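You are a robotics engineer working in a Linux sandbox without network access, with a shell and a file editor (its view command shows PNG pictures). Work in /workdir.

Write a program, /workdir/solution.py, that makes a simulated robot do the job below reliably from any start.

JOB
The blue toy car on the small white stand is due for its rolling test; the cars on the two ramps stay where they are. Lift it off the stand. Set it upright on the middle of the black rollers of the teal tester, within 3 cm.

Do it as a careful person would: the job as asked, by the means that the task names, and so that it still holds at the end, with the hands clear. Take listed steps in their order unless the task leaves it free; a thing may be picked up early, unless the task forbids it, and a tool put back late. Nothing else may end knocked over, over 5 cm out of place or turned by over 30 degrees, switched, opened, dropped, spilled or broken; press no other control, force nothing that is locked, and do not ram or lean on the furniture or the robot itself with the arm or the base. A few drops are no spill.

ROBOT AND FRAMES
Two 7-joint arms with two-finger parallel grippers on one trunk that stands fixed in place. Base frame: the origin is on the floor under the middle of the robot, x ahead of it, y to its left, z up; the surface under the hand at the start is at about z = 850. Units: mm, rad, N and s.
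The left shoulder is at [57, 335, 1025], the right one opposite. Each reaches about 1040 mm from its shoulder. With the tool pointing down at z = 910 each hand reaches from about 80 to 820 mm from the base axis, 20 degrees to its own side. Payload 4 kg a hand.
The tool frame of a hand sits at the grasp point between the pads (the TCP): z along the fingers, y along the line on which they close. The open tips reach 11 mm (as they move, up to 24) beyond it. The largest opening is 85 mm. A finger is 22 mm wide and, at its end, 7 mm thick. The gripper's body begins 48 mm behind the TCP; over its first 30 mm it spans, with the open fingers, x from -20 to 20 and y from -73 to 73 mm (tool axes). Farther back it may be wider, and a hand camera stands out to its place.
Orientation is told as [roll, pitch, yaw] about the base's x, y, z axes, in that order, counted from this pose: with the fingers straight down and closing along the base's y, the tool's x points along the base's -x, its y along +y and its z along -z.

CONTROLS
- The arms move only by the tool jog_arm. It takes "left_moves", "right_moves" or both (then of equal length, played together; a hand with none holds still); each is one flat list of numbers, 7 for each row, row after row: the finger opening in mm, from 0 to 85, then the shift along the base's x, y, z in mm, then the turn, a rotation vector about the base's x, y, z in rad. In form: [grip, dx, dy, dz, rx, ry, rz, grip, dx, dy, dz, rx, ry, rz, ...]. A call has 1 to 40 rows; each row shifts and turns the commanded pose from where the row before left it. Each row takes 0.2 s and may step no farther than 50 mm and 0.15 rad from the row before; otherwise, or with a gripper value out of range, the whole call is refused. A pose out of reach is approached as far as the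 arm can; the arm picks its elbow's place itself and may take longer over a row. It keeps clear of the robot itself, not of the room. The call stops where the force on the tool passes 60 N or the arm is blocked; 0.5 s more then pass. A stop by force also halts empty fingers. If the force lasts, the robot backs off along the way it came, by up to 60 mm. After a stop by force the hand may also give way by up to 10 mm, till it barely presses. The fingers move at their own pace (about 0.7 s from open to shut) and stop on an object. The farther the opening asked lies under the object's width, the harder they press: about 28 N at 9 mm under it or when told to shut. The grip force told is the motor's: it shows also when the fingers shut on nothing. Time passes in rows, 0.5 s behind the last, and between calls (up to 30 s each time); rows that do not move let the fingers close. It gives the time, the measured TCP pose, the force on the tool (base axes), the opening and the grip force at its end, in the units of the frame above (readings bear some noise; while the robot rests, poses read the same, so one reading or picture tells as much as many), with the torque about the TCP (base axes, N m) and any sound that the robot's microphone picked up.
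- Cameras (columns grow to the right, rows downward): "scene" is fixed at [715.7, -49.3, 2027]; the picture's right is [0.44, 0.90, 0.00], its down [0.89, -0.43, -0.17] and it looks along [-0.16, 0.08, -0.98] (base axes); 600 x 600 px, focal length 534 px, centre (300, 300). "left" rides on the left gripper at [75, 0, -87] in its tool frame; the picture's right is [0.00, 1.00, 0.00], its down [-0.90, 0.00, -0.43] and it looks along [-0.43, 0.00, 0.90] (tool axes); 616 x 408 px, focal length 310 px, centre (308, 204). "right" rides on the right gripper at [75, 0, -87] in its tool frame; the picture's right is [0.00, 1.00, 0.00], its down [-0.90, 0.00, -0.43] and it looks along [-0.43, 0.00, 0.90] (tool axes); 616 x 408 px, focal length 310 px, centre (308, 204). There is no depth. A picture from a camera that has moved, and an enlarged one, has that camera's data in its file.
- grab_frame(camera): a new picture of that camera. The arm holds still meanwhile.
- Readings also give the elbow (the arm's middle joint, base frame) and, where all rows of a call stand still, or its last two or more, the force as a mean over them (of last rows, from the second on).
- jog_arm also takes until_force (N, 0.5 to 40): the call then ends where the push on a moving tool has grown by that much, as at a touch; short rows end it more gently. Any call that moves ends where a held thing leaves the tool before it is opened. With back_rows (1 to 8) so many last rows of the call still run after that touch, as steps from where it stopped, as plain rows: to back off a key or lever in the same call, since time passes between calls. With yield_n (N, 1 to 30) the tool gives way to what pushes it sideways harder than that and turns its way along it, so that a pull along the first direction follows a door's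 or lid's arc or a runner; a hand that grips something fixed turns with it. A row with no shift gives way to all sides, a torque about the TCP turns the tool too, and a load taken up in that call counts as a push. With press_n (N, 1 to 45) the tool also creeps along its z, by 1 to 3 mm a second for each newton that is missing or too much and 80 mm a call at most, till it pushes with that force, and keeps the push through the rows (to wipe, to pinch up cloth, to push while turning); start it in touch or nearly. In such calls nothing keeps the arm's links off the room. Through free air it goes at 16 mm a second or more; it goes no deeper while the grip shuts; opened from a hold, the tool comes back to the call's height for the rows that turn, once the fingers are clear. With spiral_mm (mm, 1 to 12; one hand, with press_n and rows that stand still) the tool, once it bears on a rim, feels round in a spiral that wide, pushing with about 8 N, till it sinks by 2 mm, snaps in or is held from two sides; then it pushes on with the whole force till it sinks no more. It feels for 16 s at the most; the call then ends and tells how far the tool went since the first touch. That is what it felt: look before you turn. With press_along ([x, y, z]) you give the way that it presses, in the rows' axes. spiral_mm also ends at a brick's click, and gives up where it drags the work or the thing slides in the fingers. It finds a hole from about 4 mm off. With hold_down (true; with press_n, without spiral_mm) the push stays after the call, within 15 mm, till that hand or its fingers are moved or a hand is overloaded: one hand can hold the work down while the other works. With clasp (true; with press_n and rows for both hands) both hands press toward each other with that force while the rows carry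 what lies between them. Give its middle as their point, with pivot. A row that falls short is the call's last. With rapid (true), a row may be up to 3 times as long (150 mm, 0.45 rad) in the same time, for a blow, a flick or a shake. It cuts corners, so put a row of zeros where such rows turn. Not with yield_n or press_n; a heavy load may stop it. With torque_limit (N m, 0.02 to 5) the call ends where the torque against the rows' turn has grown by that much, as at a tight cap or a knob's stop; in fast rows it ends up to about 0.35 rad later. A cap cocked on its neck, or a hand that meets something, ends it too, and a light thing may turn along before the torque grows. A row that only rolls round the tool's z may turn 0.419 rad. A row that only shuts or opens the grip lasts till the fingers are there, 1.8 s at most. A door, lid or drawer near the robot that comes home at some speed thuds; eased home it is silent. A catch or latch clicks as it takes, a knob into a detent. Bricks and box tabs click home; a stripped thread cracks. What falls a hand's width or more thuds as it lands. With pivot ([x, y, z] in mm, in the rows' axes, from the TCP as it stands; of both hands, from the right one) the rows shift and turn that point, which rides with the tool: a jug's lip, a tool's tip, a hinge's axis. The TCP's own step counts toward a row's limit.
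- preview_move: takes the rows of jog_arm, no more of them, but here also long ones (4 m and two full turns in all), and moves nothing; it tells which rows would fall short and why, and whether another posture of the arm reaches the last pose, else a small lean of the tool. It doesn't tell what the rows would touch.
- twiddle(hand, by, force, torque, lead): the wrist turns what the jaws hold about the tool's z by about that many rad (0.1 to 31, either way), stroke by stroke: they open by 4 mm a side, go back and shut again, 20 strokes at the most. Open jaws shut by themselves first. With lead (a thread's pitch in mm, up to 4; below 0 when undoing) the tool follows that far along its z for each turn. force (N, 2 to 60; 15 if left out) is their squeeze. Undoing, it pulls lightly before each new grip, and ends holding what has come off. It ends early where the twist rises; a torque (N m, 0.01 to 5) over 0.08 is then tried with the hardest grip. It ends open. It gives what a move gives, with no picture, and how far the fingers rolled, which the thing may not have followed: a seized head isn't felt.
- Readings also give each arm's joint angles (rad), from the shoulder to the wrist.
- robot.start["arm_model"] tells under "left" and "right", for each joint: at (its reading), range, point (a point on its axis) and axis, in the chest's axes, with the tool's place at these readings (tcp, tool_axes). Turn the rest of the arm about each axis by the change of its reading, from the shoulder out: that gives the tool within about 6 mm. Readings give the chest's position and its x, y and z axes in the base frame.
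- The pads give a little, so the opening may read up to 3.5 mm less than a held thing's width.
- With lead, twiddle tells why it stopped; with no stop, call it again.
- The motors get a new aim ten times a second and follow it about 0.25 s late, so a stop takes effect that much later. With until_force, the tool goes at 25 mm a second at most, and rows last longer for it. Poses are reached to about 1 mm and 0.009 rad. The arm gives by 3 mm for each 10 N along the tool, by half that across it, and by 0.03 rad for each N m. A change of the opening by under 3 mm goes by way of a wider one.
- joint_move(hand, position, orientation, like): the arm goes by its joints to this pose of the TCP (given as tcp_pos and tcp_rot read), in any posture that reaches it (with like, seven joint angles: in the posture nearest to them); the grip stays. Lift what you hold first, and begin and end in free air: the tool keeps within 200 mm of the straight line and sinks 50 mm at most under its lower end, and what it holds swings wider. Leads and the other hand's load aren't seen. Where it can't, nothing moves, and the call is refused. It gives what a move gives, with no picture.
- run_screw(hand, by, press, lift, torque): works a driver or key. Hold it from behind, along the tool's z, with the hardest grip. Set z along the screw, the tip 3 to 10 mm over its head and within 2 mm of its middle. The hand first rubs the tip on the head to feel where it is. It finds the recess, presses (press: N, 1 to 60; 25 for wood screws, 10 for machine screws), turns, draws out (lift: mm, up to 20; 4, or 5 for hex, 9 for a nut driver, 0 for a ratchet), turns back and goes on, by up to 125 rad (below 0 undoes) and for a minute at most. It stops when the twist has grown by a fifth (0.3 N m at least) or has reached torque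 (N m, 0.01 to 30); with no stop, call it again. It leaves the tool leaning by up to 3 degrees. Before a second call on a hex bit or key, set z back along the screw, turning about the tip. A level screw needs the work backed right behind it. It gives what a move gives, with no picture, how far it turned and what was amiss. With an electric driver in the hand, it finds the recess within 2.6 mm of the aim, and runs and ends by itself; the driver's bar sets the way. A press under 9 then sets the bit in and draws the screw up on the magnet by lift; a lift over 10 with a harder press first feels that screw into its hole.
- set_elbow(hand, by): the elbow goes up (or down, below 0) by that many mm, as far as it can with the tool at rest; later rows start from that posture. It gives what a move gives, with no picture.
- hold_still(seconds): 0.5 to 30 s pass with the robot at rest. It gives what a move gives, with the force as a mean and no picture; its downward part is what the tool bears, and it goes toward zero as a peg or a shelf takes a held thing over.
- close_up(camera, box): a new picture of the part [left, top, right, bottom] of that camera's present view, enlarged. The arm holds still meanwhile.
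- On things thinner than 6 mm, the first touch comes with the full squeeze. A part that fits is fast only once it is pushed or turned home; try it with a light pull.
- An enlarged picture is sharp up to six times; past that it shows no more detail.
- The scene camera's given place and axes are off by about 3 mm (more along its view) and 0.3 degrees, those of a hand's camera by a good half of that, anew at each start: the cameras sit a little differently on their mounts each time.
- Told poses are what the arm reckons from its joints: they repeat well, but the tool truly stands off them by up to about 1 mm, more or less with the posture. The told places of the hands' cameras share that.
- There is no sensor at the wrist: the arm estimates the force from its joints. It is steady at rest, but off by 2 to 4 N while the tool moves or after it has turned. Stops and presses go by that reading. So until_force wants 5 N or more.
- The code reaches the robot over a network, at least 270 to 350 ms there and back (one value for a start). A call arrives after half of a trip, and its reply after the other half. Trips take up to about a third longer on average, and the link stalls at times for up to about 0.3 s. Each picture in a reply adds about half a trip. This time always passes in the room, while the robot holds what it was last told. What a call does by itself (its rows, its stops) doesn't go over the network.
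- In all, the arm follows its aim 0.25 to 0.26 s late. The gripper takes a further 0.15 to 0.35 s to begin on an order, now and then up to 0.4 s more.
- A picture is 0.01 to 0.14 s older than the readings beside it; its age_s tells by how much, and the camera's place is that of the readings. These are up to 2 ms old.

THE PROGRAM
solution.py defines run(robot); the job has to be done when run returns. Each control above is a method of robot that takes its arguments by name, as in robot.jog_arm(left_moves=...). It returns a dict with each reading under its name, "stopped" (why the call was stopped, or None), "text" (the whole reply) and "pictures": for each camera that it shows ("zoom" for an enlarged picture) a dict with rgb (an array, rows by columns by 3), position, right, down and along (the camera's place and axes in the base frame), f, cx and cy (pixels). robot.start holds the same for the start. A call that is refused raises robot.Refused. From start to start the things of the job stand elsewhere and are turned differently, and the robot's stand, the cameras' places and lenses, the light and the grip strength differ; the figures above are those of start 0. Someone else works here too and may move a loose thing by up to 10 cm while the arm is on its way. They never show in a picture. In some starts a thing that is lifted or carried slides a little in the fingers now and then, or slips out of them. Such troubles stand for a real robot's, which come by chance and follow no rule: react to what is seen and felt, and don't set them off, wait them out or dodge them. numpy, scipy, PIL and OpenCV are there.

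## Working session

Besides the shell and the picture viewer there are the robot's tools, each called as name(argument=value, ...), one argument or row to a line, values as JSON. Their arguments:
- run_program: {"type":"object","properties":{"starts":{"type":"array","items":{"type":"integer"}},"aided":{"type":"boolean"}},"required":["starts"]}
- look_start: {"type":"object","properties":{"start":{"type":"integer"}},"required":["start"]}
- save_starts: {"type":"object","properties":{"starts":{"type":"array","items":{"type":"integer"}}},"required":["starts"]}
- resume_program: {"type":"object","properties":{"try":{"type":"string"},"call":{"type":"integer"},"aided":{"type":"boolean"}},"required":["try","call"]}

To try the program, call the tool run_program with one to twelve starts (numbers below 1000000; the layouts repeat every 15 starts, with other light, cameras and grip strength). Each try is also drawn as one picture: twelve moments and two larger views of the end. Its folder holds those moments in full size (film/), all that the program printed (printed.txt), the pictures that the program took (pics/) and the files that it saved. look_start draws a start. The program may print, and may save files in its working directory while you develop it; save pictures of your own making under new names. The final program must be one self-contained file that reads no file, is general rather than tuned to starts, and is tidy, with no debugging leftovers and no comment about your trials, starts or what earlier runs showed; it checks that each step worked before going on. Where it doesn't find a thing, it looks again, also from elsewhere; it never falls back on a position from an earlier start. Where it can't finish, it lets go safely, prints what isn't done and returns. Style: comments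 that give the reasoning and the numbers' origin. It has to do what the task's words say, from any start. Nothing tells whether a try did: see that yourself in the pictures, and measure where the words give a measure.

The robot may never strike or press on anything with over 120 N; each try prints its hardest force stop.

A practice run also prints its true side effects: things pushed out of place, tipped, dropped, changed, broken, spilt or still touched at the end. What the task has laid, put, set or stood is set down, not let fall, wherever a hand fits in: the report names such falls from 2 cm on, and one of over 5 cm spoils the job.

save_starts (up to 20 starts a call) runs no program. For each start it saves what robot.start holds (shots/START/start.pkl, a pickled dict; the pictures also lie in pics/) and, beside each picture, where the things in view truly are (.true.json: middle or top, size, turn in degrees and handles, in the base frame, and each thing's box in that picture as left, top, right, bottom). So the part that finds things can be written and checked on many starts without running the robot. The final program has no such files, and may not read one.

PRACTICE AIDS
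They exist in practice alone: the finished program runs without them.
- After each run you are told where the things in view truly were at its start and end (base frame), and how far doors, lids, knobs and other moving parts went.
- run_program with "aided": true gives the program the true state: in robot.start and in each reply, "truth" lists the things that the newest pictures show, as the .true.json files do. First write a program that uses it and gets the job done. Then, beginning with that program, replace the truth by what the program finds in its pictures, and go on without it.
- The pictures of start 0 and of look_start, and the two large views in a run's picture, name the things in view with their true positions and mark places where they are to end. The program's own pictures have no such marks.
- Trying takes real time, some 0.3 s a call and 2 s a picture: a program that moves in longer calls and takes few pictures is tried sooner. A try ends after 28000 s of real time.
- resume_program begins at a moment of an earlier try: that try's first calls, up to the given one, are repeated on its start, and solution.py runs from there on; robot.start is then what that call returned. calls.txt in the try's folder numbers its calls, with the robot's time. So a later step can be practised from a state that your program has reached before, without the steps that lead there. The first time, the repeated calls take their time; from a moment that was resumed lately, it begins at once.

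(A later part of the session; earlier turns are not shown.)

```bash
cd /workdir && wc -l dev/main.py && sed -n 1,380p dev/main.py
```

```text
845 dev/main.py
"""Move the blue toy car from its stand onto the rollers of the teal tester.

The scene camera finds the car and the tester roughly; the working hand's camera then measures
them by fitting their shapes to their coloured outlines. The hand grips the car across its doors,
checks by eye how it hangs in the fingers, sets it down by touch and looks at the result.

Poses are 4 x 4 matrices in the base frame. Lengths are in mm, angles in degrees unless named.
"""
from collections import namedtuple
from itertools import product

import cv2
import numpy as np
from numpy.linalg import inv, norm
from scipy import ndimage, optimize
from scipy.spatial.transform import Rotation


class GiveUp(Exception):
    """The job cannot go on; the message tells why."""


# ---------------------------------------------------------------------------------------- poses

def shift(x, y, z):
    pose = np.eye(4)
    pose[:3, 3] = x, y, z
    return pose


def turn(x=0.0, y=0.0, z=0.0):
    """The turn by this rotation vector."""
    pose = np.eye(4)
    pose[:3, :3] = cv2.Rodrigues(np.radians([x, y, z]))[0]
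    return pose


def place(pose):
    return pose[:3, 3]


def carried(pose, points):
    """Points given in the frame of a pose, in the base frame."""
    return np.asarray(points, float) @ pose[:3, :3].T + place(pose)


def heading(pose):
    return np.degrees(np.arctan2(pose[1, 0], pose[0, 0]))


def tilt(pose):
    return np.degrees(np.arccos(np.clip(pose[2, 2], -1, 1)))


def at_height(pose, z):
    return shift(0, 0, z - pose[2, 3]) @ pose


def way(start, end):
    """The shift and the rotation vector (rad) from one pose to another, in base axes."""
    spin = Rotation.from_matrix(end[:3, :3] @ start[:3, :3].T).as_rotvec()
    return place(end) - place(start), spin


def close_to(a, b, mm, degrees):
    step, spin = way(a, b)
    return norm(step) < mm and np.degrees(norm(spin)) < degrees


def leaning(lean):
    """The tool with its fingers down, leant so that they point toward +x."""
    return turn(y=180 - lean)


def backed_off(tool, distance):
    return tool @ shift(0, 0, -distance)


# --------------------------------------------------------------------------------------- shapes

def ring(front, rear, half_width, z_front, z_rear, corner_x, corner_y):
    """Points round a rectangle with rounded corners; a few such rings span a convex body."""
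    arc = np.linspace(0, np.pi / 2, 7)
    return np.vstack([
        np.c_[x - outward * corner_x * (1 - np.cos(arc)),
              side * (half_width - corner_y * (1 - np.sin(arc))), np.full(len(arc), z)]
        for x, z, outward in ((front, z_front, -1), (rear, z_rear, 1)) for side in (-1, 1)])


BENCH_Z = 850  # given; only a first guess for the fits, which measure heights themselves

# The car, 164 x 84 x 54, as triangulated from pictures. Origin in the middle of the body, x toward
# the rear, z up.
ROOF = np.vstack([ring(-4.2, 37, 28.4, 26.6, 24.4, 12, 5),
                  ring(-5.2, 40.3, 28.1, 29.4, 28.8, 12, 6)])
CAR = np.vstack([ring(-81.4, 82.2, 38.4, -23.1, -24.5, 17, 23),
                 ring(-80.9, 80.6, 39.7, -6.7, 3.3, 15, 21),
                 ring(-78.2, 80.6, 40.7, -2.1, -0.6, 21, 18),
                 ring(-64, 58.8, 32.2, 8.3, 17.2, 13, 15), ROOF])
SCREWS = np.array([[-32.9, 0, 11.2], [24.1, 0, 30.3]])  # the red heads on bonnet and roof
TYRES = np.array([(x + 16 * np.cos(a), y, -18 + 16 * np.sin(a)) for x, y, a
                  in product((-49.3, 50.7), (-41.5, 41.5), np.radians(np.arange(0, 360, 22.5)))])
WHOLE_CAR = np.vstack([CAR, TYRES])

# Points on the floor, the doors, the bonnet and boot, and the roof: their colour and facing.
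FACES = [("black", (0, 0, -1), list(product((-60, -20, 20, 60), (-22, 22), [-26]))),
         ("blue", (0, 1, 0), list(product((-24, 24), [41], (-16, -2)))),
         ("blue", (0, -1, 0), list(product((-24, 24), [-41], (-16, -2)))),
         ("blue", (0, 0, 1), list(product((-60, -45, 68), (-15, 15), [9]))),
         ("yellow", (0, 0, 1), list(product((3, 33), (-18, 18), [29])))]

# The ways in which a fallen car comes to rest: on the tyres' flanks, on a shoulder and the roof's
# edge, or on the roof and the bonnet.
FALLEN = [turn(x=roll) for roll in (90, -90, 116, -116)] + [turn(y=-22) @ turn(x=180)]

# The tester's teal housing and rails, measured likewise. Origin on the deck in the middle of the
# rollers, x away from the buttons. Each axle of the car has a pair of rollers, 50 from the middle.
TESTER = np.vstack([ring(-195, 98.3, 67.4, -33, -33, 4, 4),
                    ring(-195, 98.3, 67.4, -18, -18, 4, 4),
                    ring(-97, 98, 65, 8, 8, 3, 3)])
DECK_HEIGHT = 49  # over the bench
TESTER_TOP = 17   # the blocks on the rails, over the deck
SEAT_HEIGHT = 35  # the car's origin over the deck, with its wheels between the rollers

# Opposite corners of boxes that the gripper keeps out of. The stand's is about the car on it.
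TESTER_BOX = np.array([(-198, -70, -60), (101, 70, 9)])
STAND_BOX = np.array([(-93, -47, -80), (93, 47, -24)])

# The hand camera's given mount: its right, down and viewing axes and its place in the tool frame.
MOUNT = shift(75, 0, -87.2) @ turn(y=-25.5) @ turn(z=90)

# Edges of an open finger pad that the hand camera sees against the room, in the tool frame: from,
# to, outward. The pad is 22 wide and 7 thick and ends 11 beyond the TCP, with rounded corners.
PAD_EDGES = [((10.2, 44, 9.1), (10.2, 48.5, 9.1), (0, 0, 1)),
             ((7, 42.6, 11.3), (-6, 42.6, 11.3), (0, 0, 1)),
             ((-11, 42.6, 5), (-11, 42.6, -5), (-1, 0, 0)),
             ((-11, 42.6, -7), (-11, 42.6, -20), (-1, 0, 0))]


def standing_on(car, z):
    """The car moved up or down so that its lowest point is at this height."""
    return shift(0, 0, z - carried(car, WHOLE_CAR)[:, 2].min()) @ car


def gripper(opening):
    """The outer corners of the fingertips, knuckles, camera and wrist, in the tool frame."""
    half = opening / 2
    tip = 11 + (85 - opening) / 3  # the tips swing outward as they close
    corners = [(11, half + 7, tip), (-11, half + 7, tip), (20, half + 31, -48),
               (-20, half + 31, -48), (100, 22, -80), (47, 47, -130), (-47, 47, -130)]
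    return np.vstack([corners, np.multiply(corners, [1, -1, 1])])


# --------------------------------------------------------------------------------------- seeing

# An outline is described by how far it extends in each of these directions of the picture. That
# depends only on its convex hull, so windows, wheel arches and highlights do not matter.
DIRECTIONS = np.array([[np.cos(a), np.sin(a)] for a in np.radians(np.arange(0, 360, 7.5))])


def patches(mask, least=12):
    """The pixels (column, row) of each connected patch, largest first, specks left out."""
    mask = cv2.morphologyEx(mask.astype(np.uint8), cv2.MORPH_CLOSE, np.ones((3, 3)))
    mask = cv2.morphologyEx(mask, cv2.MORPH_OPEN, np.ones((3, 3)))
    labels, _ = ndimage.label(mask)
    found = [np.c_[columns, rows] for rows, columns
             in ndimage.value_indices(labels, ignore_value=0).values() if len(rows) >= least]
    return sorted(found, key=len, reverse=True)


class View:
    """A picture, its camera, and its patches of the colours that matter."""

    def __init__(self, picture):
        self.camera = shift(*picture["position"])
        self.camera[:3, :3] = Rotation.from_matrix(
            np.c_[picture["right"], picture["down"], picture["along"]]).as_matrix()
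        self.focal = picture["f"]
        self.centre = np.array([picture["cx"], picture["cy"]]) - 0.5  # to pixel middles
        self.size = np.array(picture["rgb"].shape[1::-1])

        # The pale bench fills most of the bright part of any view. Dividing by its colour takes
        # out the camera's cast and exposure.
        rgb = cv2.GaussianBlur(picture["rgb"].astype(np.float32), (0, 0), 0.7)
        high, low = rgb.max(2), rgb.min(2)
        pale = (low > 0.68 * high) & (high < 250) & (high > 0.5 * np.percentile(high, 95))
        white = np.median(rgb[pale], axis=0) if pale.any() else np.float32(200)
        hue, colour, self.light = cv2.split(cv2.cvtColor(rgb / white, cv2.COLOR_RGB2HSV))

        # The paint then has the hue 209, the tester 190 and the roof 46.
        lit = self.light > 0.22
        self.masks = {"blue": lit & (hue > 200) & (hue < 222) & (colour > 0.45),
                      "yellow": lit & (hue > 32) & (hue < 70) & (colour > 0.28),
                      "black": (self.light < 0.38) & (colour < 0.3)}
        self.blue, self.yellow = patches(self.masks["blue"]), patches(self.masks["yellow"])
        self.teal = patches(lit & (hue > 170) & (hue < 200) & (colour > 0.22))
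        self.red = patches(lit & ((hue > 335) | (hue < 12)) & (colour > 0.4))
        self.bare = (self.light > 0.5) & (colour < 0.2)  # the bench, also in soft shadow

    def project(self, points):
        local = (points - place(self.camera)) @ self.camera[:3, :3]
        return self.centre + self.focal * local[..., :2] / np.maximum(local[..., 2:], 1)

    def on_level(self, pixels, z):
        """Where the rays of these pixels come down to a height; far off if they never do."""
        rays = np.c_[(pixels - self.centre) / self.focal, np.ones(len(pixels))]
        rays = rays @ self.camera[:3, :3].T
        return place(self.camera) + rays * (z - self.camera[2, 3]) / np.minimum(rays[:, 2:], -0.01)

    def pixel_size(self, point):
        return max((point - place(self.camera)) @ self.camera[:3, 2], 1) / self.focal

    def inside(self, pixels):
        return ((pixels > 2) & (pixels < self.size - 3)).all(axis=-1)

    def extents(self, pixels):
        """How far the pixels extend in each direction, and where the frame does not cut them."""
        along = pixels @ DIRECTIONS.T
        return along.max(0), self.inside(pixels[along.argmax(0)])

    def within(self, found, points, margin):
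        """Those patches whose middle lies in the outline of these points, give or take mm."""
        hull = cv2.convexHull(self.project(points).astype(np.float32))
        limit = -margin / self.pixel_size(points.mean(0))
        return [p for p in found if cv2.pointPolygonTest(hull, tuple(p.mean(0)), True) > limit]

    def clipped(self, found, points, margin):
        """The parts of patches that lie in the outline of these points, give or take mm."""
        hull = cv2.convexHull(self.project(points).round().astype(np.int32))
        rim = int(2 * margin / self.pixel_size(points.mean(0))) + 1
        region = cv2.fillConvexPoly(np.zeros(self.light.shape, np.uint8), hull, 1)
        region = cv2.polylines(region, [hull], True, 1, rim) > 0
        kept = [pixels[region[pixels[:, 1], pixels[:, 0]]] for pixels in found]
        return [pixels for pixels in kept if len(pixels)]


def fit(view, guess, slack, outlines, marks=()):
    """The pose at which shapes best match their pixels, and the misfit (about 1 if they do).

    outlines pairs each shape with its pixels; marks are points that show as red spots. slack says
    how far the guess may be off: along its x, y and z, then about them.
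    """
    seen = [(shape, *view.extents(cv2.convexHull(pixels.astype(np.int32))[:, 0]))
            for shape, pixels in outlines]
    noise = 0.7 + 0.4 / view.pixel_size(place(guess))  # px: blur, plus 0.4 mm for the shapes
    spots = []

    def moved(by):
        return guess @ shift(*by[:3]) @ turn(*by[3:])

    def gaps(pose):
        found = [2 * (view.project(carried(pose, mark)) - spot) for mark, spot in spots]
        for shape, extents, whole in seen:
            expected, visible = view.extents(view.project(carried(pose, shape)))
            found.append((expected - extents - 0.3) * (whole & visible))  # 0.3: a pixel's rim
        return np.concatenate(found) / noise

    def residuals(by, tolerance):
        gap = gaps(moved(by))  # gaps beyond the tolerance count less: a finger may hide a part
        return np.r_[gap / (1 + (gap / tolerance) ** 2) ** 0.35, by / slack]

    by = optimize.least_squares(residuals, np.zeros(6), x_scale=slack, args=[8], max_nfev=30).x
    for mark in marks:
        expected = view.project(carried(moved(by), mark))
        middles = [(p.min(0) + p.max(0)) / 2 for p in view.red]
        spots += [(mark, spot) for spot in middles  # a screw's head has a radius of 4.5
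                  if norm(spot - expected) * view.pixel_size(place(guess)) < 4.5][:1]
    by = optimize.least_squares(residuals, by, x_scale=slack, args=[1.5], max_nfev=30).x
    gap = np.abs(gaps(moved(by)))
    gap = gap[gap > 0]
    return moved(by), np.minimum(gap, 10).mean() if len(gap) >= 12 else np.inf


def long_axis(points):
    """The heading in which points on a level spread most."""
    x, y = np.linalg.eigh(np.cov(points[:, :2].T))[1][:, 1]
    return np.degrees(np.arctan2(y, x))


STANDING = 60   # tilted by more than this, the car's paint no longer shows its outline
GOOD_FIT = 2.0  # outlines that miss by twice their noise on average belong to something else
LEVEL = np.array([30, 30, 10, 0.1, 0.1, 20])    # slack of a thing that stands level
ON_BENCH = np.array([30, 30, 1, 1, 1, 20])      # of one that lies on the bench in a known way
ANYHOW = np.array([30, 30, 15, 15, 15, 20])     # of one that may be propped up
GRIPPED = np.array([10, 0.5, 10, 0.2, 3, 0.2])  # flat pads let a thing only slide and pitch


def fit_tester(view, guess):
    """The tester's pose near a guess, or None."""
    pose = guess
    for margin in (40, 10):  # the black blocks cut the teal rails into several patches
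        parts = view.within(view.teal, carried(pose, TESTER), margin)
        if not parts:
            return None
        pose, misfit = fit(view, pose, LEVEL, [(TESTER, np.vstack(parts))])

    def brightness(x, z):
        spots = view.project(carried(pose, [(x, y, z) for y in range(-30, 31, 10)]))
        return np.median(ndimage.map_coordinates(view.light, spots.T[::-1], order=1))

    # The outline is much the same either way round. The four rollers settle it: they are about a
    # quarter as bright as the deck between them, the teal nearly two thirds.
    black = max(brightness(x, -1) for x in (-63, -37, 37, 63)) < 0.5 * brightness(0, 0)
    return pose if misfit < GOOD_FIT and black else None


def find_tester(view):
    """The tester's pose anywhere in a view, or None."""
    z = BENCH_Z + DECK_HEIGHT
    parts = [view.on_level(patch, z) for patch in view.teal]
    for part in parts[:3]:
        # No part is farther from another than the housing is long.
        points = np.vstack([p for p in parts if norm(p.mean(0) - part.mean(0)) < 290])
        for flip in (0, 180):  # most of the teal is at the end with the buttons
            guess = shift(*points.mean(0)) @ turn(z=long_axis(points) + flip) @ shift(85, 0, 0)
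            pose = fit_tester(view, guess)
            if pose is not None:
                return pose
    return None


def fit_car(view, guess, slack):
    """The car's pose near a guess, and its misfit."""
    body = view.within(view.blue, carried(guess, CAR), 3)
    if not body:
        return guess, np.inf
    roof = view.within(view.yellow, carried(guess, ROOF), 8)
    outlines = [(CAR, np.vstack(body + roof))] + ([(ROOF, np.vstack(roof))] if roof else [])
    pose, misfit = fit(view, guess, slack, outlines, SCREWS)
    # The body alone fits either way round, so a roof that should be in plain view has to be there.
    from_above = (inv(pose) @ view.camera)[2, 3] > 60
    if not roof and from_above and view.inside(view.project(carried(pose, ROOF))).all():
        return pose, np.inf
    return pose, misfit


def wrong_colours(view, car):
    """The share of the car's faces toward the camera that do not show their colour."""
    eye, wrong = place(inv(car) @ view.camera), []
    for colour, facing, points in FACES:
        for point, pixel in zip(points, view.project(carried(car, points)).round().astype(int)):
            if (eye - point) @ facing > 0.2 * norm(eye - point) and view.inside(pixel):
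                wrong.append(not view.masks[colour][pixel[1], pixel[0]])
    return np.mean(wrong) if wrong else 1.0


def fit_standing_car(view, guesses):
    """The pose of a car that stands more or less upright, from the best of some guesses, or None."""
    fits = [fit_car(view, fit_car(view, guess, ANYHOW)[0], ANYHOW) for guess in guesses]
    pose, misfit = min(fits, key=lambda found: found[1])
    if misfit >= GOOD_FIT or tilt(pose) > STANDING or wrong_colours(view, pose) > 0.4:
        return None
    # One view tells tilt less well than place, so a level pose is taken if it fits about as well.
    level, level_misfit = fit_car(view, shift(*place(pose)) @ turn(z=heading(pose)), LEVEL)
    return level if level_misfit < misfit + 0.15 else pose


def fit_fallen_car(view, guess):
    """The pose of a car that lies on the bench along a guess, on its side or roof, or None."""
    # The black floor and tyres now make up much of the outline. Other dark things may adjoin
    # them, so only what lies ever closer around the car counts.
    found, fits = patches(sum(view.masks.values()) > 0), []
    for attitude, flip in product(FALLEN, (0, 180)):
        lying = standing_on(turn(z=flip) @ attitude, 0)
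        shape = carried(lying, WHOLE_CAR)
        spot = shift(*place(guess)[:2], BENCH_Z) @ turn(z=heading(guess))
        for margin in (25, 10, 5):
            parts = view.clipped(found, carried(spot, shape), margin)
            if not parts:
                break
            spot, misfit = fit(view, spot, ON_BENCH, [(shape, max(parts, key=len))])
        else:
            # The outline is much the same in several attitudes; the colours tell them apart.
            fits.append((spot @ lying, misfit + 4 * wrong_colours(view, spot @ lying)))
    pose, misfit = min(fits, key=lambda found: found[1], default=(None, np.inf))
    return pose if misfit < GOOD_FIT else None


def find_car(view, near=None):
    """The pose of the car that stands alone, or None: those on the ramps stand in close rows.
```

```bash
cd /workdir && sed -n 380,800p dev/main.py
```

```text
    """The pose of the car that stands alone, or None: those on the ramps stand in close rows.

    Without near, the whole car has to stand in view. With near, a pose at which it was last seen,
    it may lie in any way within 300 of that, as it will after being moved by 10 cm or a fall.
    """
    z = BENCH_Z + 50
    blue = [view.on_level(patch, z) for patch in view.blue]
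    areas = [len(points) * view.pixel_size(points.mean(0)) ** 2 for points in blue]
    cars = [points.mean(0) for points, area in zip(blue, areas) if area > 1200]  # a tenth of one
    for patch, points, area in zip(view.blue, blue, areas):
        distances = [norm(other - points.mean(0)) for other in cars]
        if area < 200 or any(170 < distance < 260 for distance in distances):
            continue
        if not (view.inside(patch).all() if near is None else norm(points.mean(0) - place(near)) < 300):
            continue
        # Of a fallen car only the bumpers may show blue; no two parts are over a car's length apart.
        points = np.vstack([p for p in blue if norm(p.mean(0) - points.mean(0)) < 170])
        along = turn(z=long_axis(points))
        local = carried(inv(along), points)
        guess = along @ shift(*(local.min(0) + local.max(0)) / 2)
        pose = fit_standing_car(view, [guess, guess @ turn(z=180)])
        if pose is None and near is not None:
            pose = fit_fallen_car(view, guess)
        if pose is not None:
            return pose
    return None


def find_free_spots(view):
    """Bare places on the bench with room for the car in any heading: its half diagonal is 92."""
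    bare = cv2.medianBlur(view.bare.astype(np.uint8), 5)
    room = ndimage.distance_transform_edt(np.pad(bare, 1))[1:-1, 1:-1]
    room *= (view.camera[2, 3] - BENCH_Z) / view.focal
    return view.on_level(np.argwhere(room > 115)[:, ::-1], BENCH_Z)


def mount_error(view, brightest):
    """How far a hand's camera sits off its given mount, in tool axes.

    The open fingers clear the car by 2 a side, and the mount is off by as much. But the pads' place
    on the tool is known: the true mount is the one that puts their edges where dark meets bright.
    """
    tool = view.camera @ inv(MOUNT)
    points, normals = [], []
    for edge in PAD_EDGES:
        for side in (-1, 1):
            start, end, outward = np.array(edge) * [1, side, 1]
            a, b, out = view.project(carried(tool, [start, end, start + outward]))
            normal = np.array([a[1] - b[1], b[0] - a[0]]) / norm(b - a)
            points += list(np.linspace(start, end, 7))
            normals += [normal * np.sign(normal @ (out - a))] * 7
    points, normals = np.array(points), np.array(normals)

    def contrast(errors, span):
        pixels = view.project(carried(tool, points - errors[..., None, :]))
        outer, inner = (ndimage.map_coordinates(brightest, (pixels + s * normals).T[::-1], order=1)
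                        for s in (span, -span))
        return (outer - inner).mean(0)

    grid = np.mgrid[-7:8, -7:8, -7:8].reshape(3, -1).T  # four times the usual error
    rough = grid[contrast(grid, 2).argmax()]
    return optimize.minimize(lambda error: -contrast(error, 1), rough, method="Nelder-Mead",
                             options={"initial_simplex": rough + 0.7 * np.eye(4, 3)}).x


# --------------------------------------------------------------------------------------- moving

OPEN, SHUT = 85, 0
MAX_ROWS = 40    # of one call
ROW_TURN = 0.1   # rad; 0.15 are allowed
FAST, STEADY, SLOW = 35, 22, 5  # mm a row: in free air, with the car, feeling for a touch
TRAVEL_Z = BENCH_Z + 240  # fingertips clear the bench's tallest thing, a screwdriver of 213
WRIST, WRIST_REACH = 310, 730  # the given reach of 1040, split at the wrist as in the arm's model


class Hand:
    """One arm with its gripper and camera."""

    def __init__(self, robot, side):
        self.robot, self.side = robot, side
        self.outward = 1 if side == "left" else -1
        self.shoulder = shift(57, 335 * self.outward, 1025)  # given
        self.opening = OPEN
        self.pose = self._read(robot.start)
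        self.brightest = View(robot.start["pictures"][side]).light
        self.mount_error = np.zeros(3)

    def _read(self, reply):
        """Note the fingers' width and return the measured pose."""
        self.width = reply[f"{self.side}_grip_width"]
        roll, pitch, yaw = np.degrees(reply[f"{self.side}_tcp_rot"])
        return (shift(*reply[f"{self.side}_tcp_pos"])
                @ turn(z=yaw) @ turn(y=pitch) @ turn(x=roll) @ leaning(0))

    def _moves(self, rows):
        return {f"{self.side}_moves": [float(v) for row in rows for v in (self.opening, *row)]}

    def _legs(self, poses):
        return [np.concatenate(way(a, b)) for a, b in zip((self.pose, *poses), poses)]

    def bearing(self, pose):
        """The heading from the shoulder to a pose."""
        x, y, _ = place(pose) - place(self.shoulder)
        return np.degrees(np.arctan2(y, x))

    def is_long_enough(self, *poses):
        return all(norm(way(self.shoulder, backed_off(p, WRIST))[0]) < WRIST_REACH for p in poses)

    def route(self, target, *onward):
        """A way to a pose from which the arm can go on through further ones, or None.

        Longer ways lead over everything on the bench. If the wrist would meet its stop, it first
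        rolls a third of a turn, so that it then goes the other way round.
        """
        start, end = (at_height(p, max(p[2, 3], TRAVEL_Z)) for p in (self.pose, target))
        for roll in (0, 120, -120):
            path = [start, start @ turn(z=roll), end, target]
            if roll == 0 and close_to(start, end, 120, 30):
                path = [target]
            reply = self.robot.preview_move(**self._moves(self._legs([*path, *onward])))
            if "fall short" not in reply["text"]:
                return path
        return None

    def travel(self, target):
        path = self.route(target)
        return path is not None and self.move(*path)

    def move(self, *poses, step=FAST, **options):
        """Go through the poses in straight lines; tell whether the hand got to the last."""
        rows = []
        for leg in self._legs(poses):
            count = int(max(norm(leg[:3]) / step, norm(leg[3:]) / ROW_TURN)) + 1
            rows += [leg / count] * count
        for first in range(0, len(rows), MAX_ROWS):
            reply = self.robot.jog_arm(**self._moves(rows[first:first + MAX_ROWS]), **options)
            if reply["stopped"]:
                break
        measured = self._read(reply)
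        arrived = not reply["stopped"] and close_to(measured, poses[-1], 5, 3)
        self.pose = poses[-1] if arrived else measured  # the next rows count from here
        return arrived

    def park(self):
        """Swing out to the hand's own side, away from the work and the scene camera's view."""
        if self.bearing(self.pose) * self.outward < 15:
            spot = self.shoulder @ turn(z=20 * self.outward) @ shift(300, 0, 0)
            if not self.travel(at_height(spot, TRAVEL_Z + 40) @ leaning(0)):
                print(f"The {self.side} hand did not get all the way aside.")

    def set_fingers(self, opening):
        self.opening = opening
        self._read(self.robot.jog_arm(**self._moves([np.zeros(6)])))

    def holds_something(self):
        return self.opening == SHUT and self.width > 25  # half of the car's thinnest way

    def look(self):
        """A new view from this hand, with the camera's mount corrected."""
        view = View(self.robot.grab_frame(camera=self.side)["pictures"][self.side])
        # Counting the next move from this very reading cancels the arm's own error of place.
        self.pose = view.camera @ inv(MOUNT)
        if self.width > OPEN - 0.5:
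            # Only the fingers stay dark in all views, so dark things behind them drop out.
            self.brightest = np.maximum(self.brightest, view.light)
            self.mount_error = mount_error(view, np.minimum(self.brightest, 1))
        view.camera = self.pose @ shift(*self.mount_error) @ MOUNT
        return view


# ------------------------------------------------------------------------------------- gripping

# The tool's pose in the car's frame, the car's width there, the fingers' opening around it, and
# the rolls about its long axis with which the car can be put down from this grip.
Grip = namedtuple("Grip", "pose width opening rolls")

# Leans of the tool, from the nose's side if above 0. Straight down, the tester is out of reach;
# past 40, the gripper's body meets the car.
LEANS = (30, 40, 15, -30, -40, -15, 0)


def grips(car):
    """The ways to hold the car from the side that is up, the best first."""
    roll = 90 * round(np.degrees(np.arctan2(car[2, 1], car[2, 2])) / 90)

    def around(middle, width, leans, rolls):
        """Grips with the middle of the pads' last 22 at this point, the camera on either side."""
        swing = (OPEN - width) / 3
        for flip, lean in product((0, 180), leans):
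            pose = shift(*middle) @ turn(x=-roll) @ leaning(lean) @ turn(z=flip + 180 * (lean < 0))
            yield Grip(backed_off(pose, swing), width, min(width + 14, OPEN), rolls)

    if roll == 0:
        # Across the doors, as deep as the stand's lips allow, since the car may slide. From the
        # rear the gripper's body leans over the roof, so the pads stay farther back and higher.
        yield from around((0, 0, -7), 81, LEANS[:3], [0])
        yield from around((10, 0, -3), 81, LEANS[3:], [0])
        # Across the cabin the fingers need no room beside the car, and can lean more for reach.
        yield from around((15, 0, 27), 58, LEANS + (55, -55), [0])
    elif abs(roll) == 90:
        # Across roof and floor. Within 55 of upright, the car settles on its wheels.
        yield from around((10, 12 * np.sign(roll), 3), 56, LEANS, [38 * np.sign(roll)])
    else:
        # From its roof it gets as far as its side, once tipped by more than 40.
        yield from around((0, 0, -19), 81, LEANS, [132, -132])


# -------------------------------------------------------------------------------------- the job

CLEARANCE = 20  # under the carried tyres, enough for the car to slide a little
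OVERVIEW = 170  # this far back from its grip, the hand sees the car even if it was moved
HOVER = 50      # this far back, the fingertips are just over the car's shoulders
ATTEMPTS = 20   # the car may slip out several times running, and a fallen one takes a few moves


class Job:
    def __init__(self, robot):
        self.robot = robot
        self.first_view = View(robot.start["pictures"]["scene"])
        self.hands = [Hand(robot, "right"), Hand(robot, "left")]
        self.hand = self.hands[0]
        self.tester = None
        self.car = None     # where it was last seen
        self.stand = None   # where it was first gripped
        self.held = None    # its pose in the tool's frame while it is gripped
        self.blocked = []   # tool poses at which a grip has failed

    def do(self):
        self.tester = self.search("the tester", find_tester, self.first_view)
        self.car = self.search("the car on the stand", find_car, self.first_view)
        if self.tester[1, 3] > 0:
            self.hands.reverse()
        self.use(self.hands[0])
        self.measure_tester()
        for _ in range(ATTEMPTS):
            self.move_car()
            self.let_go()
            self.locate_car()
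            if self.car_is_seated():
                off = norm(place(inv(self.tester) @ self.car)[:2])
                print(f"Done: the car stands on the rollers, {off:.0f} mm from their middle.")
                return
            print("The car is not on the rollers yet; going on from where it is now.")
        raise GiveUp(f"{ATTEMPTS} attempts failed")

    def use(self, hand):
        self.hand = hand
        for other in self.hands:
            if other is not hand:
                other.park()

    # Looking.

    def scene_view(self):
        return View(self.robot.grab_frame(camera="scene")["pictures"]["scene"])

    def search(self, name, find, *views_at_hand):
        """Look for a thing from above, then so with the arms aside, then with the hand."""
        def views():
            yield from views_at_hand
            yield self.scene_view()
            for hand in self.hands:
                hand.park()
            yield self.scene_view()
            for bearing in (0, 25, 50):
                swung = self.hand.shoulder @ turn(z=-bearing * self.hand.outward)
                if self.hand.travel(at_height(swung @ shift(560, 0, 0), TRAVEL_Z) @ leaning(15)):
                    yield self.hand.look()

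        for view in views():
            pose = find(view)
            if pose is not None:
                return pose
        raise GiveUp(f"{name} is nowhere to be seen")

    def look_closer(self, point, bearing, find):
        """What the hand finds round a point, which it sees above its fingers; or None."""
        for back, lean in ((105, 15), (130, 22), (160, 30)):
            tool = shift(*point) @ turn(z=bearing) @ shift(-back, 0, 0) @ leaning(lean)
            if self.hand.travel(at_height(tool, TRAVEL_Z)):
                pose = find(self.hand.look())
                if pose is not None:
                    return pose
        return None

    def measure_tester(self):
        """The rails leave the car 8 a side, less than the scene camera may be off: look closer."""
        rough = self.tester
        middle = carried(rough, (TESTER.min(0) + TESTER.max(0)) / 2)
        along = (heading(rough) + 90) % 180 - 90
        self.tester = self.look_closer(middle, along, lambda view: fit_tester(view, rough))
        if self.tester is None:
            raise GiveUp("the hand's camera does not see the tester's rollers free")

    def locate_car(self):
        """Find the car anew; it may have been moved or have fallen since the last look."""
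        view, last = self.hand.look(), self.car
        pose = fit_standing_car(view, [last]) if tilt(last) < STANDING else fit_fallen_car(view, last)
        if pose is None:
            rough = self.search("the car", lambda other: find_car(other, last))
            pose = self.look_closer(place(rough), self.hand.bearing(rough),
                                    lambda other: find_car(other, rough))
            pose = rough if pose is None else pose
        self.car = pose

    def locate_held_car(self):
        """See how the car hangs in the fingers."""
        view = self.hand.look()
        self.car = self.hand.pose @ self.held
        # The cars on the ramps show right behind this one, which slides out along the fingers.
        # What is left of them beside its cabin doubles the misfit.
        slid = self.hand.pose @ shift(0, 0, 20) @ self.held
        room = np.vstack([carried(self.car, CAR), carried(slid, CAR)])
        view.blue, view.yellow = (view.clipped(found, room, 4) for found in (view.blue, view.yellow))
        pose, misfit = fit_car(view, fit_car(view, self.car, GRIPPED)[0], GRIPPED)
        if misfit < 2 * GOOD_FIT:
            self.car, self.held = pose, inv(self.hand.pose) @ pose

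    def car_is_seated(self):
        """Level, in line and with the wheels down between the rollers: far inside the 3 cm."""
        car = inv(self.tester) @ self.car
        x, y, z = place(car)
        in_line = abs(car[1, 0]) < np.sin(np.radians(10))
        return np.hypot(x, y) < 12 and abs(z - SEAT_HEIGHT) < 6 and tilt(car) < 6 and in_line

    # Planning.

    def on_bench(self, car):
        return standing_on(car, self.tester[2, 3] - DECK_HEIGHT)

    def aloft(self, car):
        """The car just high enough to pass over the tester, so that it cannot fall far."""
        return standing_on(car, self.tester[2, 3] + TESTER_TOP + CLEARANCE)

    def has_room(self, car, grip):
        """Whether the gripper, on its way to this grip, misses the bench, tester and stand."""
        points = np.vstack([carried(backed_off(car @ grip.pose, back), gripper(grip.opening))
                            for back in (0, 15, 30, HOVER)])
        for frame, (low, high) in ((self.tester, TESTER_BOX), (self.stand, STAND_BOX)):
            if frame is not None:
                local = carried(inv(frame), points)
                if ((low < local) & (local < high)).all(axis=1).any():
                    return False
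        return points[:, 2].min() > self.tester[2, 3] - DECK_HEIGHT + 5

    def seats(self, grip):
        """The car's poses on the rollers, either way round, if this grip holds it upright."""
        seat = self.tester @ shift(0, 0, SEAT_HEIGHT)
        return [seat, seat @ turn(z=180)] if 0 in grip.rolls else []

    def stopovers(self, grip):
        """Poses on a free spot that both arms reach; first those with the fingers pointing ahead."""
        spots = find_free_spots(self.first_view)
        nearest = spots[np.argsort(norm(spots - [self.tester[0, 3] - 150, 0, BENCH_Z], axis=1))[:1]]
        poses = [self.on_bench(shift(*spot) @ turn(z=yaw) @ turn(x=roll))
                 for spot, yaw, roll in product(nearest, range(0, 360, 30), grip.rolls)]
        return sorted(poses, key=lambda car: -(car @ grip.pose)[0, 2])[:2 * len(grip.rolls)]

    def plan(self):
        """A hand, a grip and a goal: the rollers if possible, else a stopover for a better grip."""
        for goals, hand, grip in product((self.seats, self.stopovers), self.hands, grips(self.car)):
            tool = self.car @ grip.pose
            failed = [other for other in self.blocked if norm(way(tool, other)[0]) < 20]
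            if len(failed) >= 3 or any(close_to(tool, other, 20, 5) for other in failed):
                continue
            picking = [backed_off(tool, OVERVIEW), tool, self.aloft(self.car) @ grip.pose]
            if not (hand.is_long_enough(*picking) and self.has_room(self.car, grip)):
                continue
            for goal in goals(grip):
                placing = [self.aloft(goal) @ grip.pose, goal @ grip.pose]
                if hand.is_long_enough(*placing) and self.has_room(goal, grip):
                    self.use(hand)
                    path = hand.route(*picking, *placing)
                    if path is not None:
                        return path, grip, goal
        raise GiveUp("neither hand finds a way to grip and move the car")

    # Handling.

    def move_car(self):
        """Take the car to its next goal; break off as soon as a step has not worked."""
        path, grip, goal = self.plan()
        hand, planned = self.hand, self.car
        if hand.move(*path):
            self.locate_car()
            if not (close_to(self.car, planned, 40, 20) and self.has_room(self.car, grip)):
                return
            if self.pick(grip):
                self.blocked = []
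                if self.carry(grip, goal):
                    self.set_down(goal)
                return
        self.blocked.append(self.car @ grip.pose)

    def pick(self, grip):
        """Line up over the car by eye and grip it; tell whether the fingers hold it as meant."""
        hand = self.hand
        hand.opening = grip.opening
        for _ in range(4):
            if not hand.move(backed_off(self.car @ grip.pose, HOVER), step=STEADY):
                return False
            self.locate_car()
            hover = backed_off(self.car @ grip.pose, HOVER)
            if not close_to(hand.pose, hover, 20, 15):
                return False
            # The doors leave the fingers 2 a side, so the sideways error has to be small.
            if abs((inv(hover) @ hand.pose)[1, 3]) < 1.0 and close_to(hand.pose, hover, 4, 2):
                break
        # 8 N is twice what the force reading is off by in motion.
        hand.move(hover, self.car @ grip.pose, step=SLOW, until_force=8)
        if not close_to(hand.pose, self.car @ grip.pose, 6, 3):
            return False
        hand.set_fingers(SHUT)
        self.held = inv(grip.pose)
        if self.stand is None:
            self.stand = self.car
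        return abs(hand.width - grip.width) < 8

    def carry(self, grip, goal):
        """Lift the car and bring it over its goal; tell whether it is there, still well held."""
        hand = self.hand
```

```bash
cd /workdir && ls . dev runs && cat dev/aid.py dev/stage.py dev/trace.py dev/evf.py dev/why.py dev/tr.sh
```

```text
.:
dev
pics
runs
shots
solution.py
start0

dev:
D.pkl
V.pkl
a.png
aid.py
b.png
carmodel.npy
col.py
data.py
ds.py
ev.py
evf.py
fing.py
fitmodel.py
fittester.py
head.py
m0.png
m1.png
m2.png
main.py
main_v1.py
mont.py
off2.py
offline.py
recm.py
refit.py
resume.py
stage.py
t.py
tr.sh
trace.py
why.py

runs:
002_start2
003_start2
004_start20
004_start21
004_start22
004_start4
004_start5
004_start8
005_start4
006_start30
006_start31
006_start32
006_start33
006_start34
006_start35
006_start36
006_start37
007_start31
008_start34
008_start36
009_start31
010_start31
011_start30
011_start34
011_start35
011_start36
012_start36
013_start36
014_start40
014_start41
014_start42
014_start43

# ---- development: true pose of the car, views recorded
import pickle as _pk
PARTS={'toy car':(0,0,0),'front right wheel':(-49.3,37,-18),'front left wheel':(-49.3,-37,-18),'rear right wheel':(50.7,37,-18),'rear left wheel':(50.7,-37,-18),'car roof':(17.7,0,26.5),'roof screw':(23.7,0,27.3),'bonnet screw':(-33,0,8)}
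def true_pose(truth):
    c=[t for t in truth if t['name']=='toy car' and t['centre'][1]<520]
    if not c: return None
    P=[(PARTS[t['name']],t['centre']) for t in truth if t['name'] in PARTS and abs(norm(np.subtract(t['centre'],c[0]['centre']))-norm(PARTS[t['name']]))<4]
    if len(P)<3: return None
    a,b=map(np.array,zip(*P)); R=Rotation.align_vectors(b-b.mean(0),a-a.mean(0))[0].as_matrix(); T=shift(*(b.mean(0)-R@a.mean(0))); T[:3,:3]=R; return T
_rec=[]; USE_TRUTH=True
_look=Hand.look
def _look2(self):
    v=_look(self); r=self.robot.last
    if 'truth' in r: _rec.append(dict(pic=r['pictures'][self.side],camera=v.camera,T=true_pose(r['truth']),width=self.width,opening=self.opening,tool=self.pose))
    return v
Hand.look=_look2
_sv=Job.scene_view
def _sv2(self):
    v=_sv(self); r=self.robot.last
    if 'truth' in r: _rec.append(dict(pic=r['pictures']['scene'],camera=v.camera,T=true_pose(r['truth']),width=None,opening=85,tool=None))
    return v
Job.scene_view=_sv2
_lc=Job.locate_car
def _lc2(self):
    if not USE_TRUTH: return _lc(self)
    self.hand.look()
    if _rec[-1]['T'] is None or (tilt(_rec[-1]['T'])>45 and self.hand.pose[2,3]>1000): T=_rec[-1]['T']; self.scene_view(); T=_rec[-1]['T'] if T is None else T
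    else: T=_rec[-1]['T']
    if T is None: raise GiveUp('no truth')
    moved=not close_to(self.car,T,20,15); self.car=T
    if moved and tilt(T)>45: self.look_closer(place(T),self.hand.bearing(T),lambda v:T)
Job.locate_car=_lc2
_run0=run
def run(robot):
    try: _run0(robot)
    finally: _pk.dump(_rec,open('rec.pkl','wb'))

# ---- development: let the car fall at points of its way, to practise picking it up again
FRACS=[[.6,.2,.64,.12],[.62,.17,.58,.66],[.66,.22,.6,.15],[.58,.14,.62,.2]]
def _do(self):
    self.tester = self.search("the tester", find_tester, self.first_view)
    self.car = self.search("the car on the stand", find_car, self.first_view)
    self.use(self.hands[0]); self.measure_tester()
    fr=FRACS[int(self.robot.start['pictures']['scene']['rgb'].sum())%len(FRACS)]
    carry=Job.carry
    for f in fr:
        def drop(self,grip,goal):
            h=self.hand; a=self.aloft(self.stand); b=self.aloft(goal)
            if abs(heading(b))>90: a=a@turn(z=180)
            a=a@grip.pose; b=b@grip.pose
            h.move(self.aloft(self.car)@grip.pose,a)
            if not h.holds_something(): return False
            leg=np.concatenate(way(a,b))/17; k=int(round(f*17)); rows=[]
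            for i in range(min(k+5,17)): rows+=[85 if k<=i<k+3 else 0,*leg]
            r=self.robot.jog_arm(**{h.side+'_moves':[float(v) for v in rows+[0,0,0,0,0,0,0]]}); h.pose=h._read(r); h.set_fingers(0); h.look(); self.car=h.pose@self.held
            return False
        _log.append(f'DROP {f}'); Job.carry=drop; self.move_car(); Job.carry=carry; self.let_go(); self.locate_car(); line=[_p(inv(self.tester)@self.car)]
        for n in range(7):
            if self.car_is_seated(): break
            self.move_car(); self.let_go(); self.locate_car(); line.append('seated' if self.car_is_seated() else _p(inv(self.tester)@self.car))
        print(f,' -> '.join(line))
        if not self.car_is_seated(): return
Job.do=_do


# ---- development trace
_log=[]
def _p(P): return None if P is None else f"{np.round(place(P),1).tolist()} h{heading(P):.1f} t{tilt(P):.1f}"
def _wrap(cls,name,after):
    f=getattr(cls,name)
    def g(self,*a,**k):
        r=f(self,*a,**k); _log.append(f"  {name}: {r if isinstance(r,(bool,np.bool_)) else ''} {after(self)}"); return r
    setattr(cls,name,g)
_wrap(Job,'locate_car',lambda s:_p(s.car)); _wrap(Job,'measure_tester',lambda s:_p(s.tester)+str(s.hand.mount_error.round(1)))
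_wrap(Job,'locate_held_car',lambda s:f"{_p(s.car)} held {None if s.held is None else np.round(place(s.held),1)}")
_plan=Job.plan
def _plan2(self):
    r=_plan(self); g=r[1]; _log.append(f"  PLAN {self.hand.side} w{g.width} z{g.pose[:3,2].round(2)} x{g.pose[:3,0].round(2)} legs{len(r[0])} goal {_p(r[2])}"); return r
Job.plan=_plan2
class _R:
    def __init__(s,r): s.r=r; s.start=r.start; s.Refused=r.Refused; s.n=0
    def __getattr__(s,n):
        def g(**k):
            r=getattr(s.r,n)(**k); s.n+=1; s.last=r
            if n in('jog_arm','joint_move'):
                h=k.get('hand') or ('left' if 'left_moves' in k else 'right')
                ex=[l for l in r['text'].split('\n') if not l.startswith(('left','right','chest','time_s'))]
                _log.append(f"{s.n} {r['time_s']} {h[0]} {r[h+'_tcp_pos']} {r[h+'_tcp_rot']} F{r[h+'_contact_force']} w{r[h+'_grip_width']} g{r[h+'_grip_force']} q{np.round(r[h+'_joint angles'],1).tolist()} {[e[:130] for e in ex] or ''}")
            elif n=='preview_move' and 'short' in r['text']: _log.append(f"{s.n} {r['text'][:150]}")
            elif n=='grab_frame' and 'truth' in r: _log.append(f"{s.n} truth {[(t['centre'],t['yaw']+90,t['tilt']) for t in r['truth'] if t['name']=='toy car' and t['centre'][1]<520]}")
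            return r
        return g
_run=run
def run(robot):
    try: _run(_R(robot))
    finally: open('trace.txt','w').write('\n'.join(_log)+'\n')
import sys,pickle,glob,time; sys.path.insert(0,'dev')
from main import *
np.set_printoptions(suppress=True,precision=1,linewidth=200)
def err(T,p): return 'FAIL' if p is None else f"{place(inv(T)@p)} {np.degrees(norm(way(T,p)[1])):.0f}deg"
for f in sys.argv[1:]:
    for i,r in enumerate(pickle.load(open(f'runs/{f}/rec.pkl','rb'))):
        T=r['T']
        if T is None or r['opening']==0 or tilt(T)<10: continue
        v=View(r['pic']); v.camera=r['camera']; seen=v.inside(v.project(carried(T,WHOLE_CAR))).mean()
        if seen<.6: continue
        t=time.process_time(); g=shift(3,-3,0)@T
        kind='scene' if r['tool'] is None else 'look' if abs(r['tool'][2,3]-1090)<4 else f"d{norm(place(r['tool'])-place(T)):.0f}"
        p=find_car(v,shift(40,-80,60)@T) if kind in('scene','look') else fit_fallen_car(v,g) if tilt(T)>60 else fit_standing_car(v,[g])
        print(f,i,kind,f"t{tilt(T):.0f} seen{seen:.1f} wc{wrong_colours(v,T):.2f}",err(T,p),f"{time.process_time()-t:.1f}s")
import sys,pickle,json; sys.path.insert(0,'dev')
from main import *
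from ds import pic
run=sys.argv[1]; x,y=float(sys.argv[2]),float(sys.argv[3])
class R:
    start={'pictures':{c:pic(f'runs/011_{run[4:]}/pics/000_{c}.png') for c in('scene','left','right')}}
    for h in('left','right'): start.update({h+'_grip_width':85,h+'_tcp_rot':[0,0,0],h+'_tcp_pos':[300,0,1100]})
j=Job(R); j.tester=shift(x,y,899); j.stand=shift(x-198,y+307,915)@turn(z=55); j.car=[r['T'] for r in pickle.load(open(f'runs/{run}/rec.pkl','rb')) if r['T'] is not None][-1]
print(len(find_free_spots(j.first_view)))
for g in grips(j.car):
    tool=j.car@g.pose; pk=[backed_off(tool,170),tool,j.aloft(j.car)@g.pose]
    print(g.width,tool[:3,2].round(2),tool[:3,0].round(1),'room',j.has_room(j.car,g),[h.side[0] for h in j.hands if h.is_long_enough(*pk)],[(int(j.has_room(c,g)),''.join(h.side[0] for h in j.hands if h.is_long_enough(j.aloft(c)@g.pose,c@g.pose))) for c in j.seats(g)+j.stopovers(g)])
#!/bin/bash
sed -E "s/ \[\"right joints.*//; s/ \[\"left joints.*//; s/ g[0-9.]+ / /; s/the commanded pose.*//; s/\([a-z]+ hand\)//" runs/$1/trace.txt | cut -c1-${2:-175}
```

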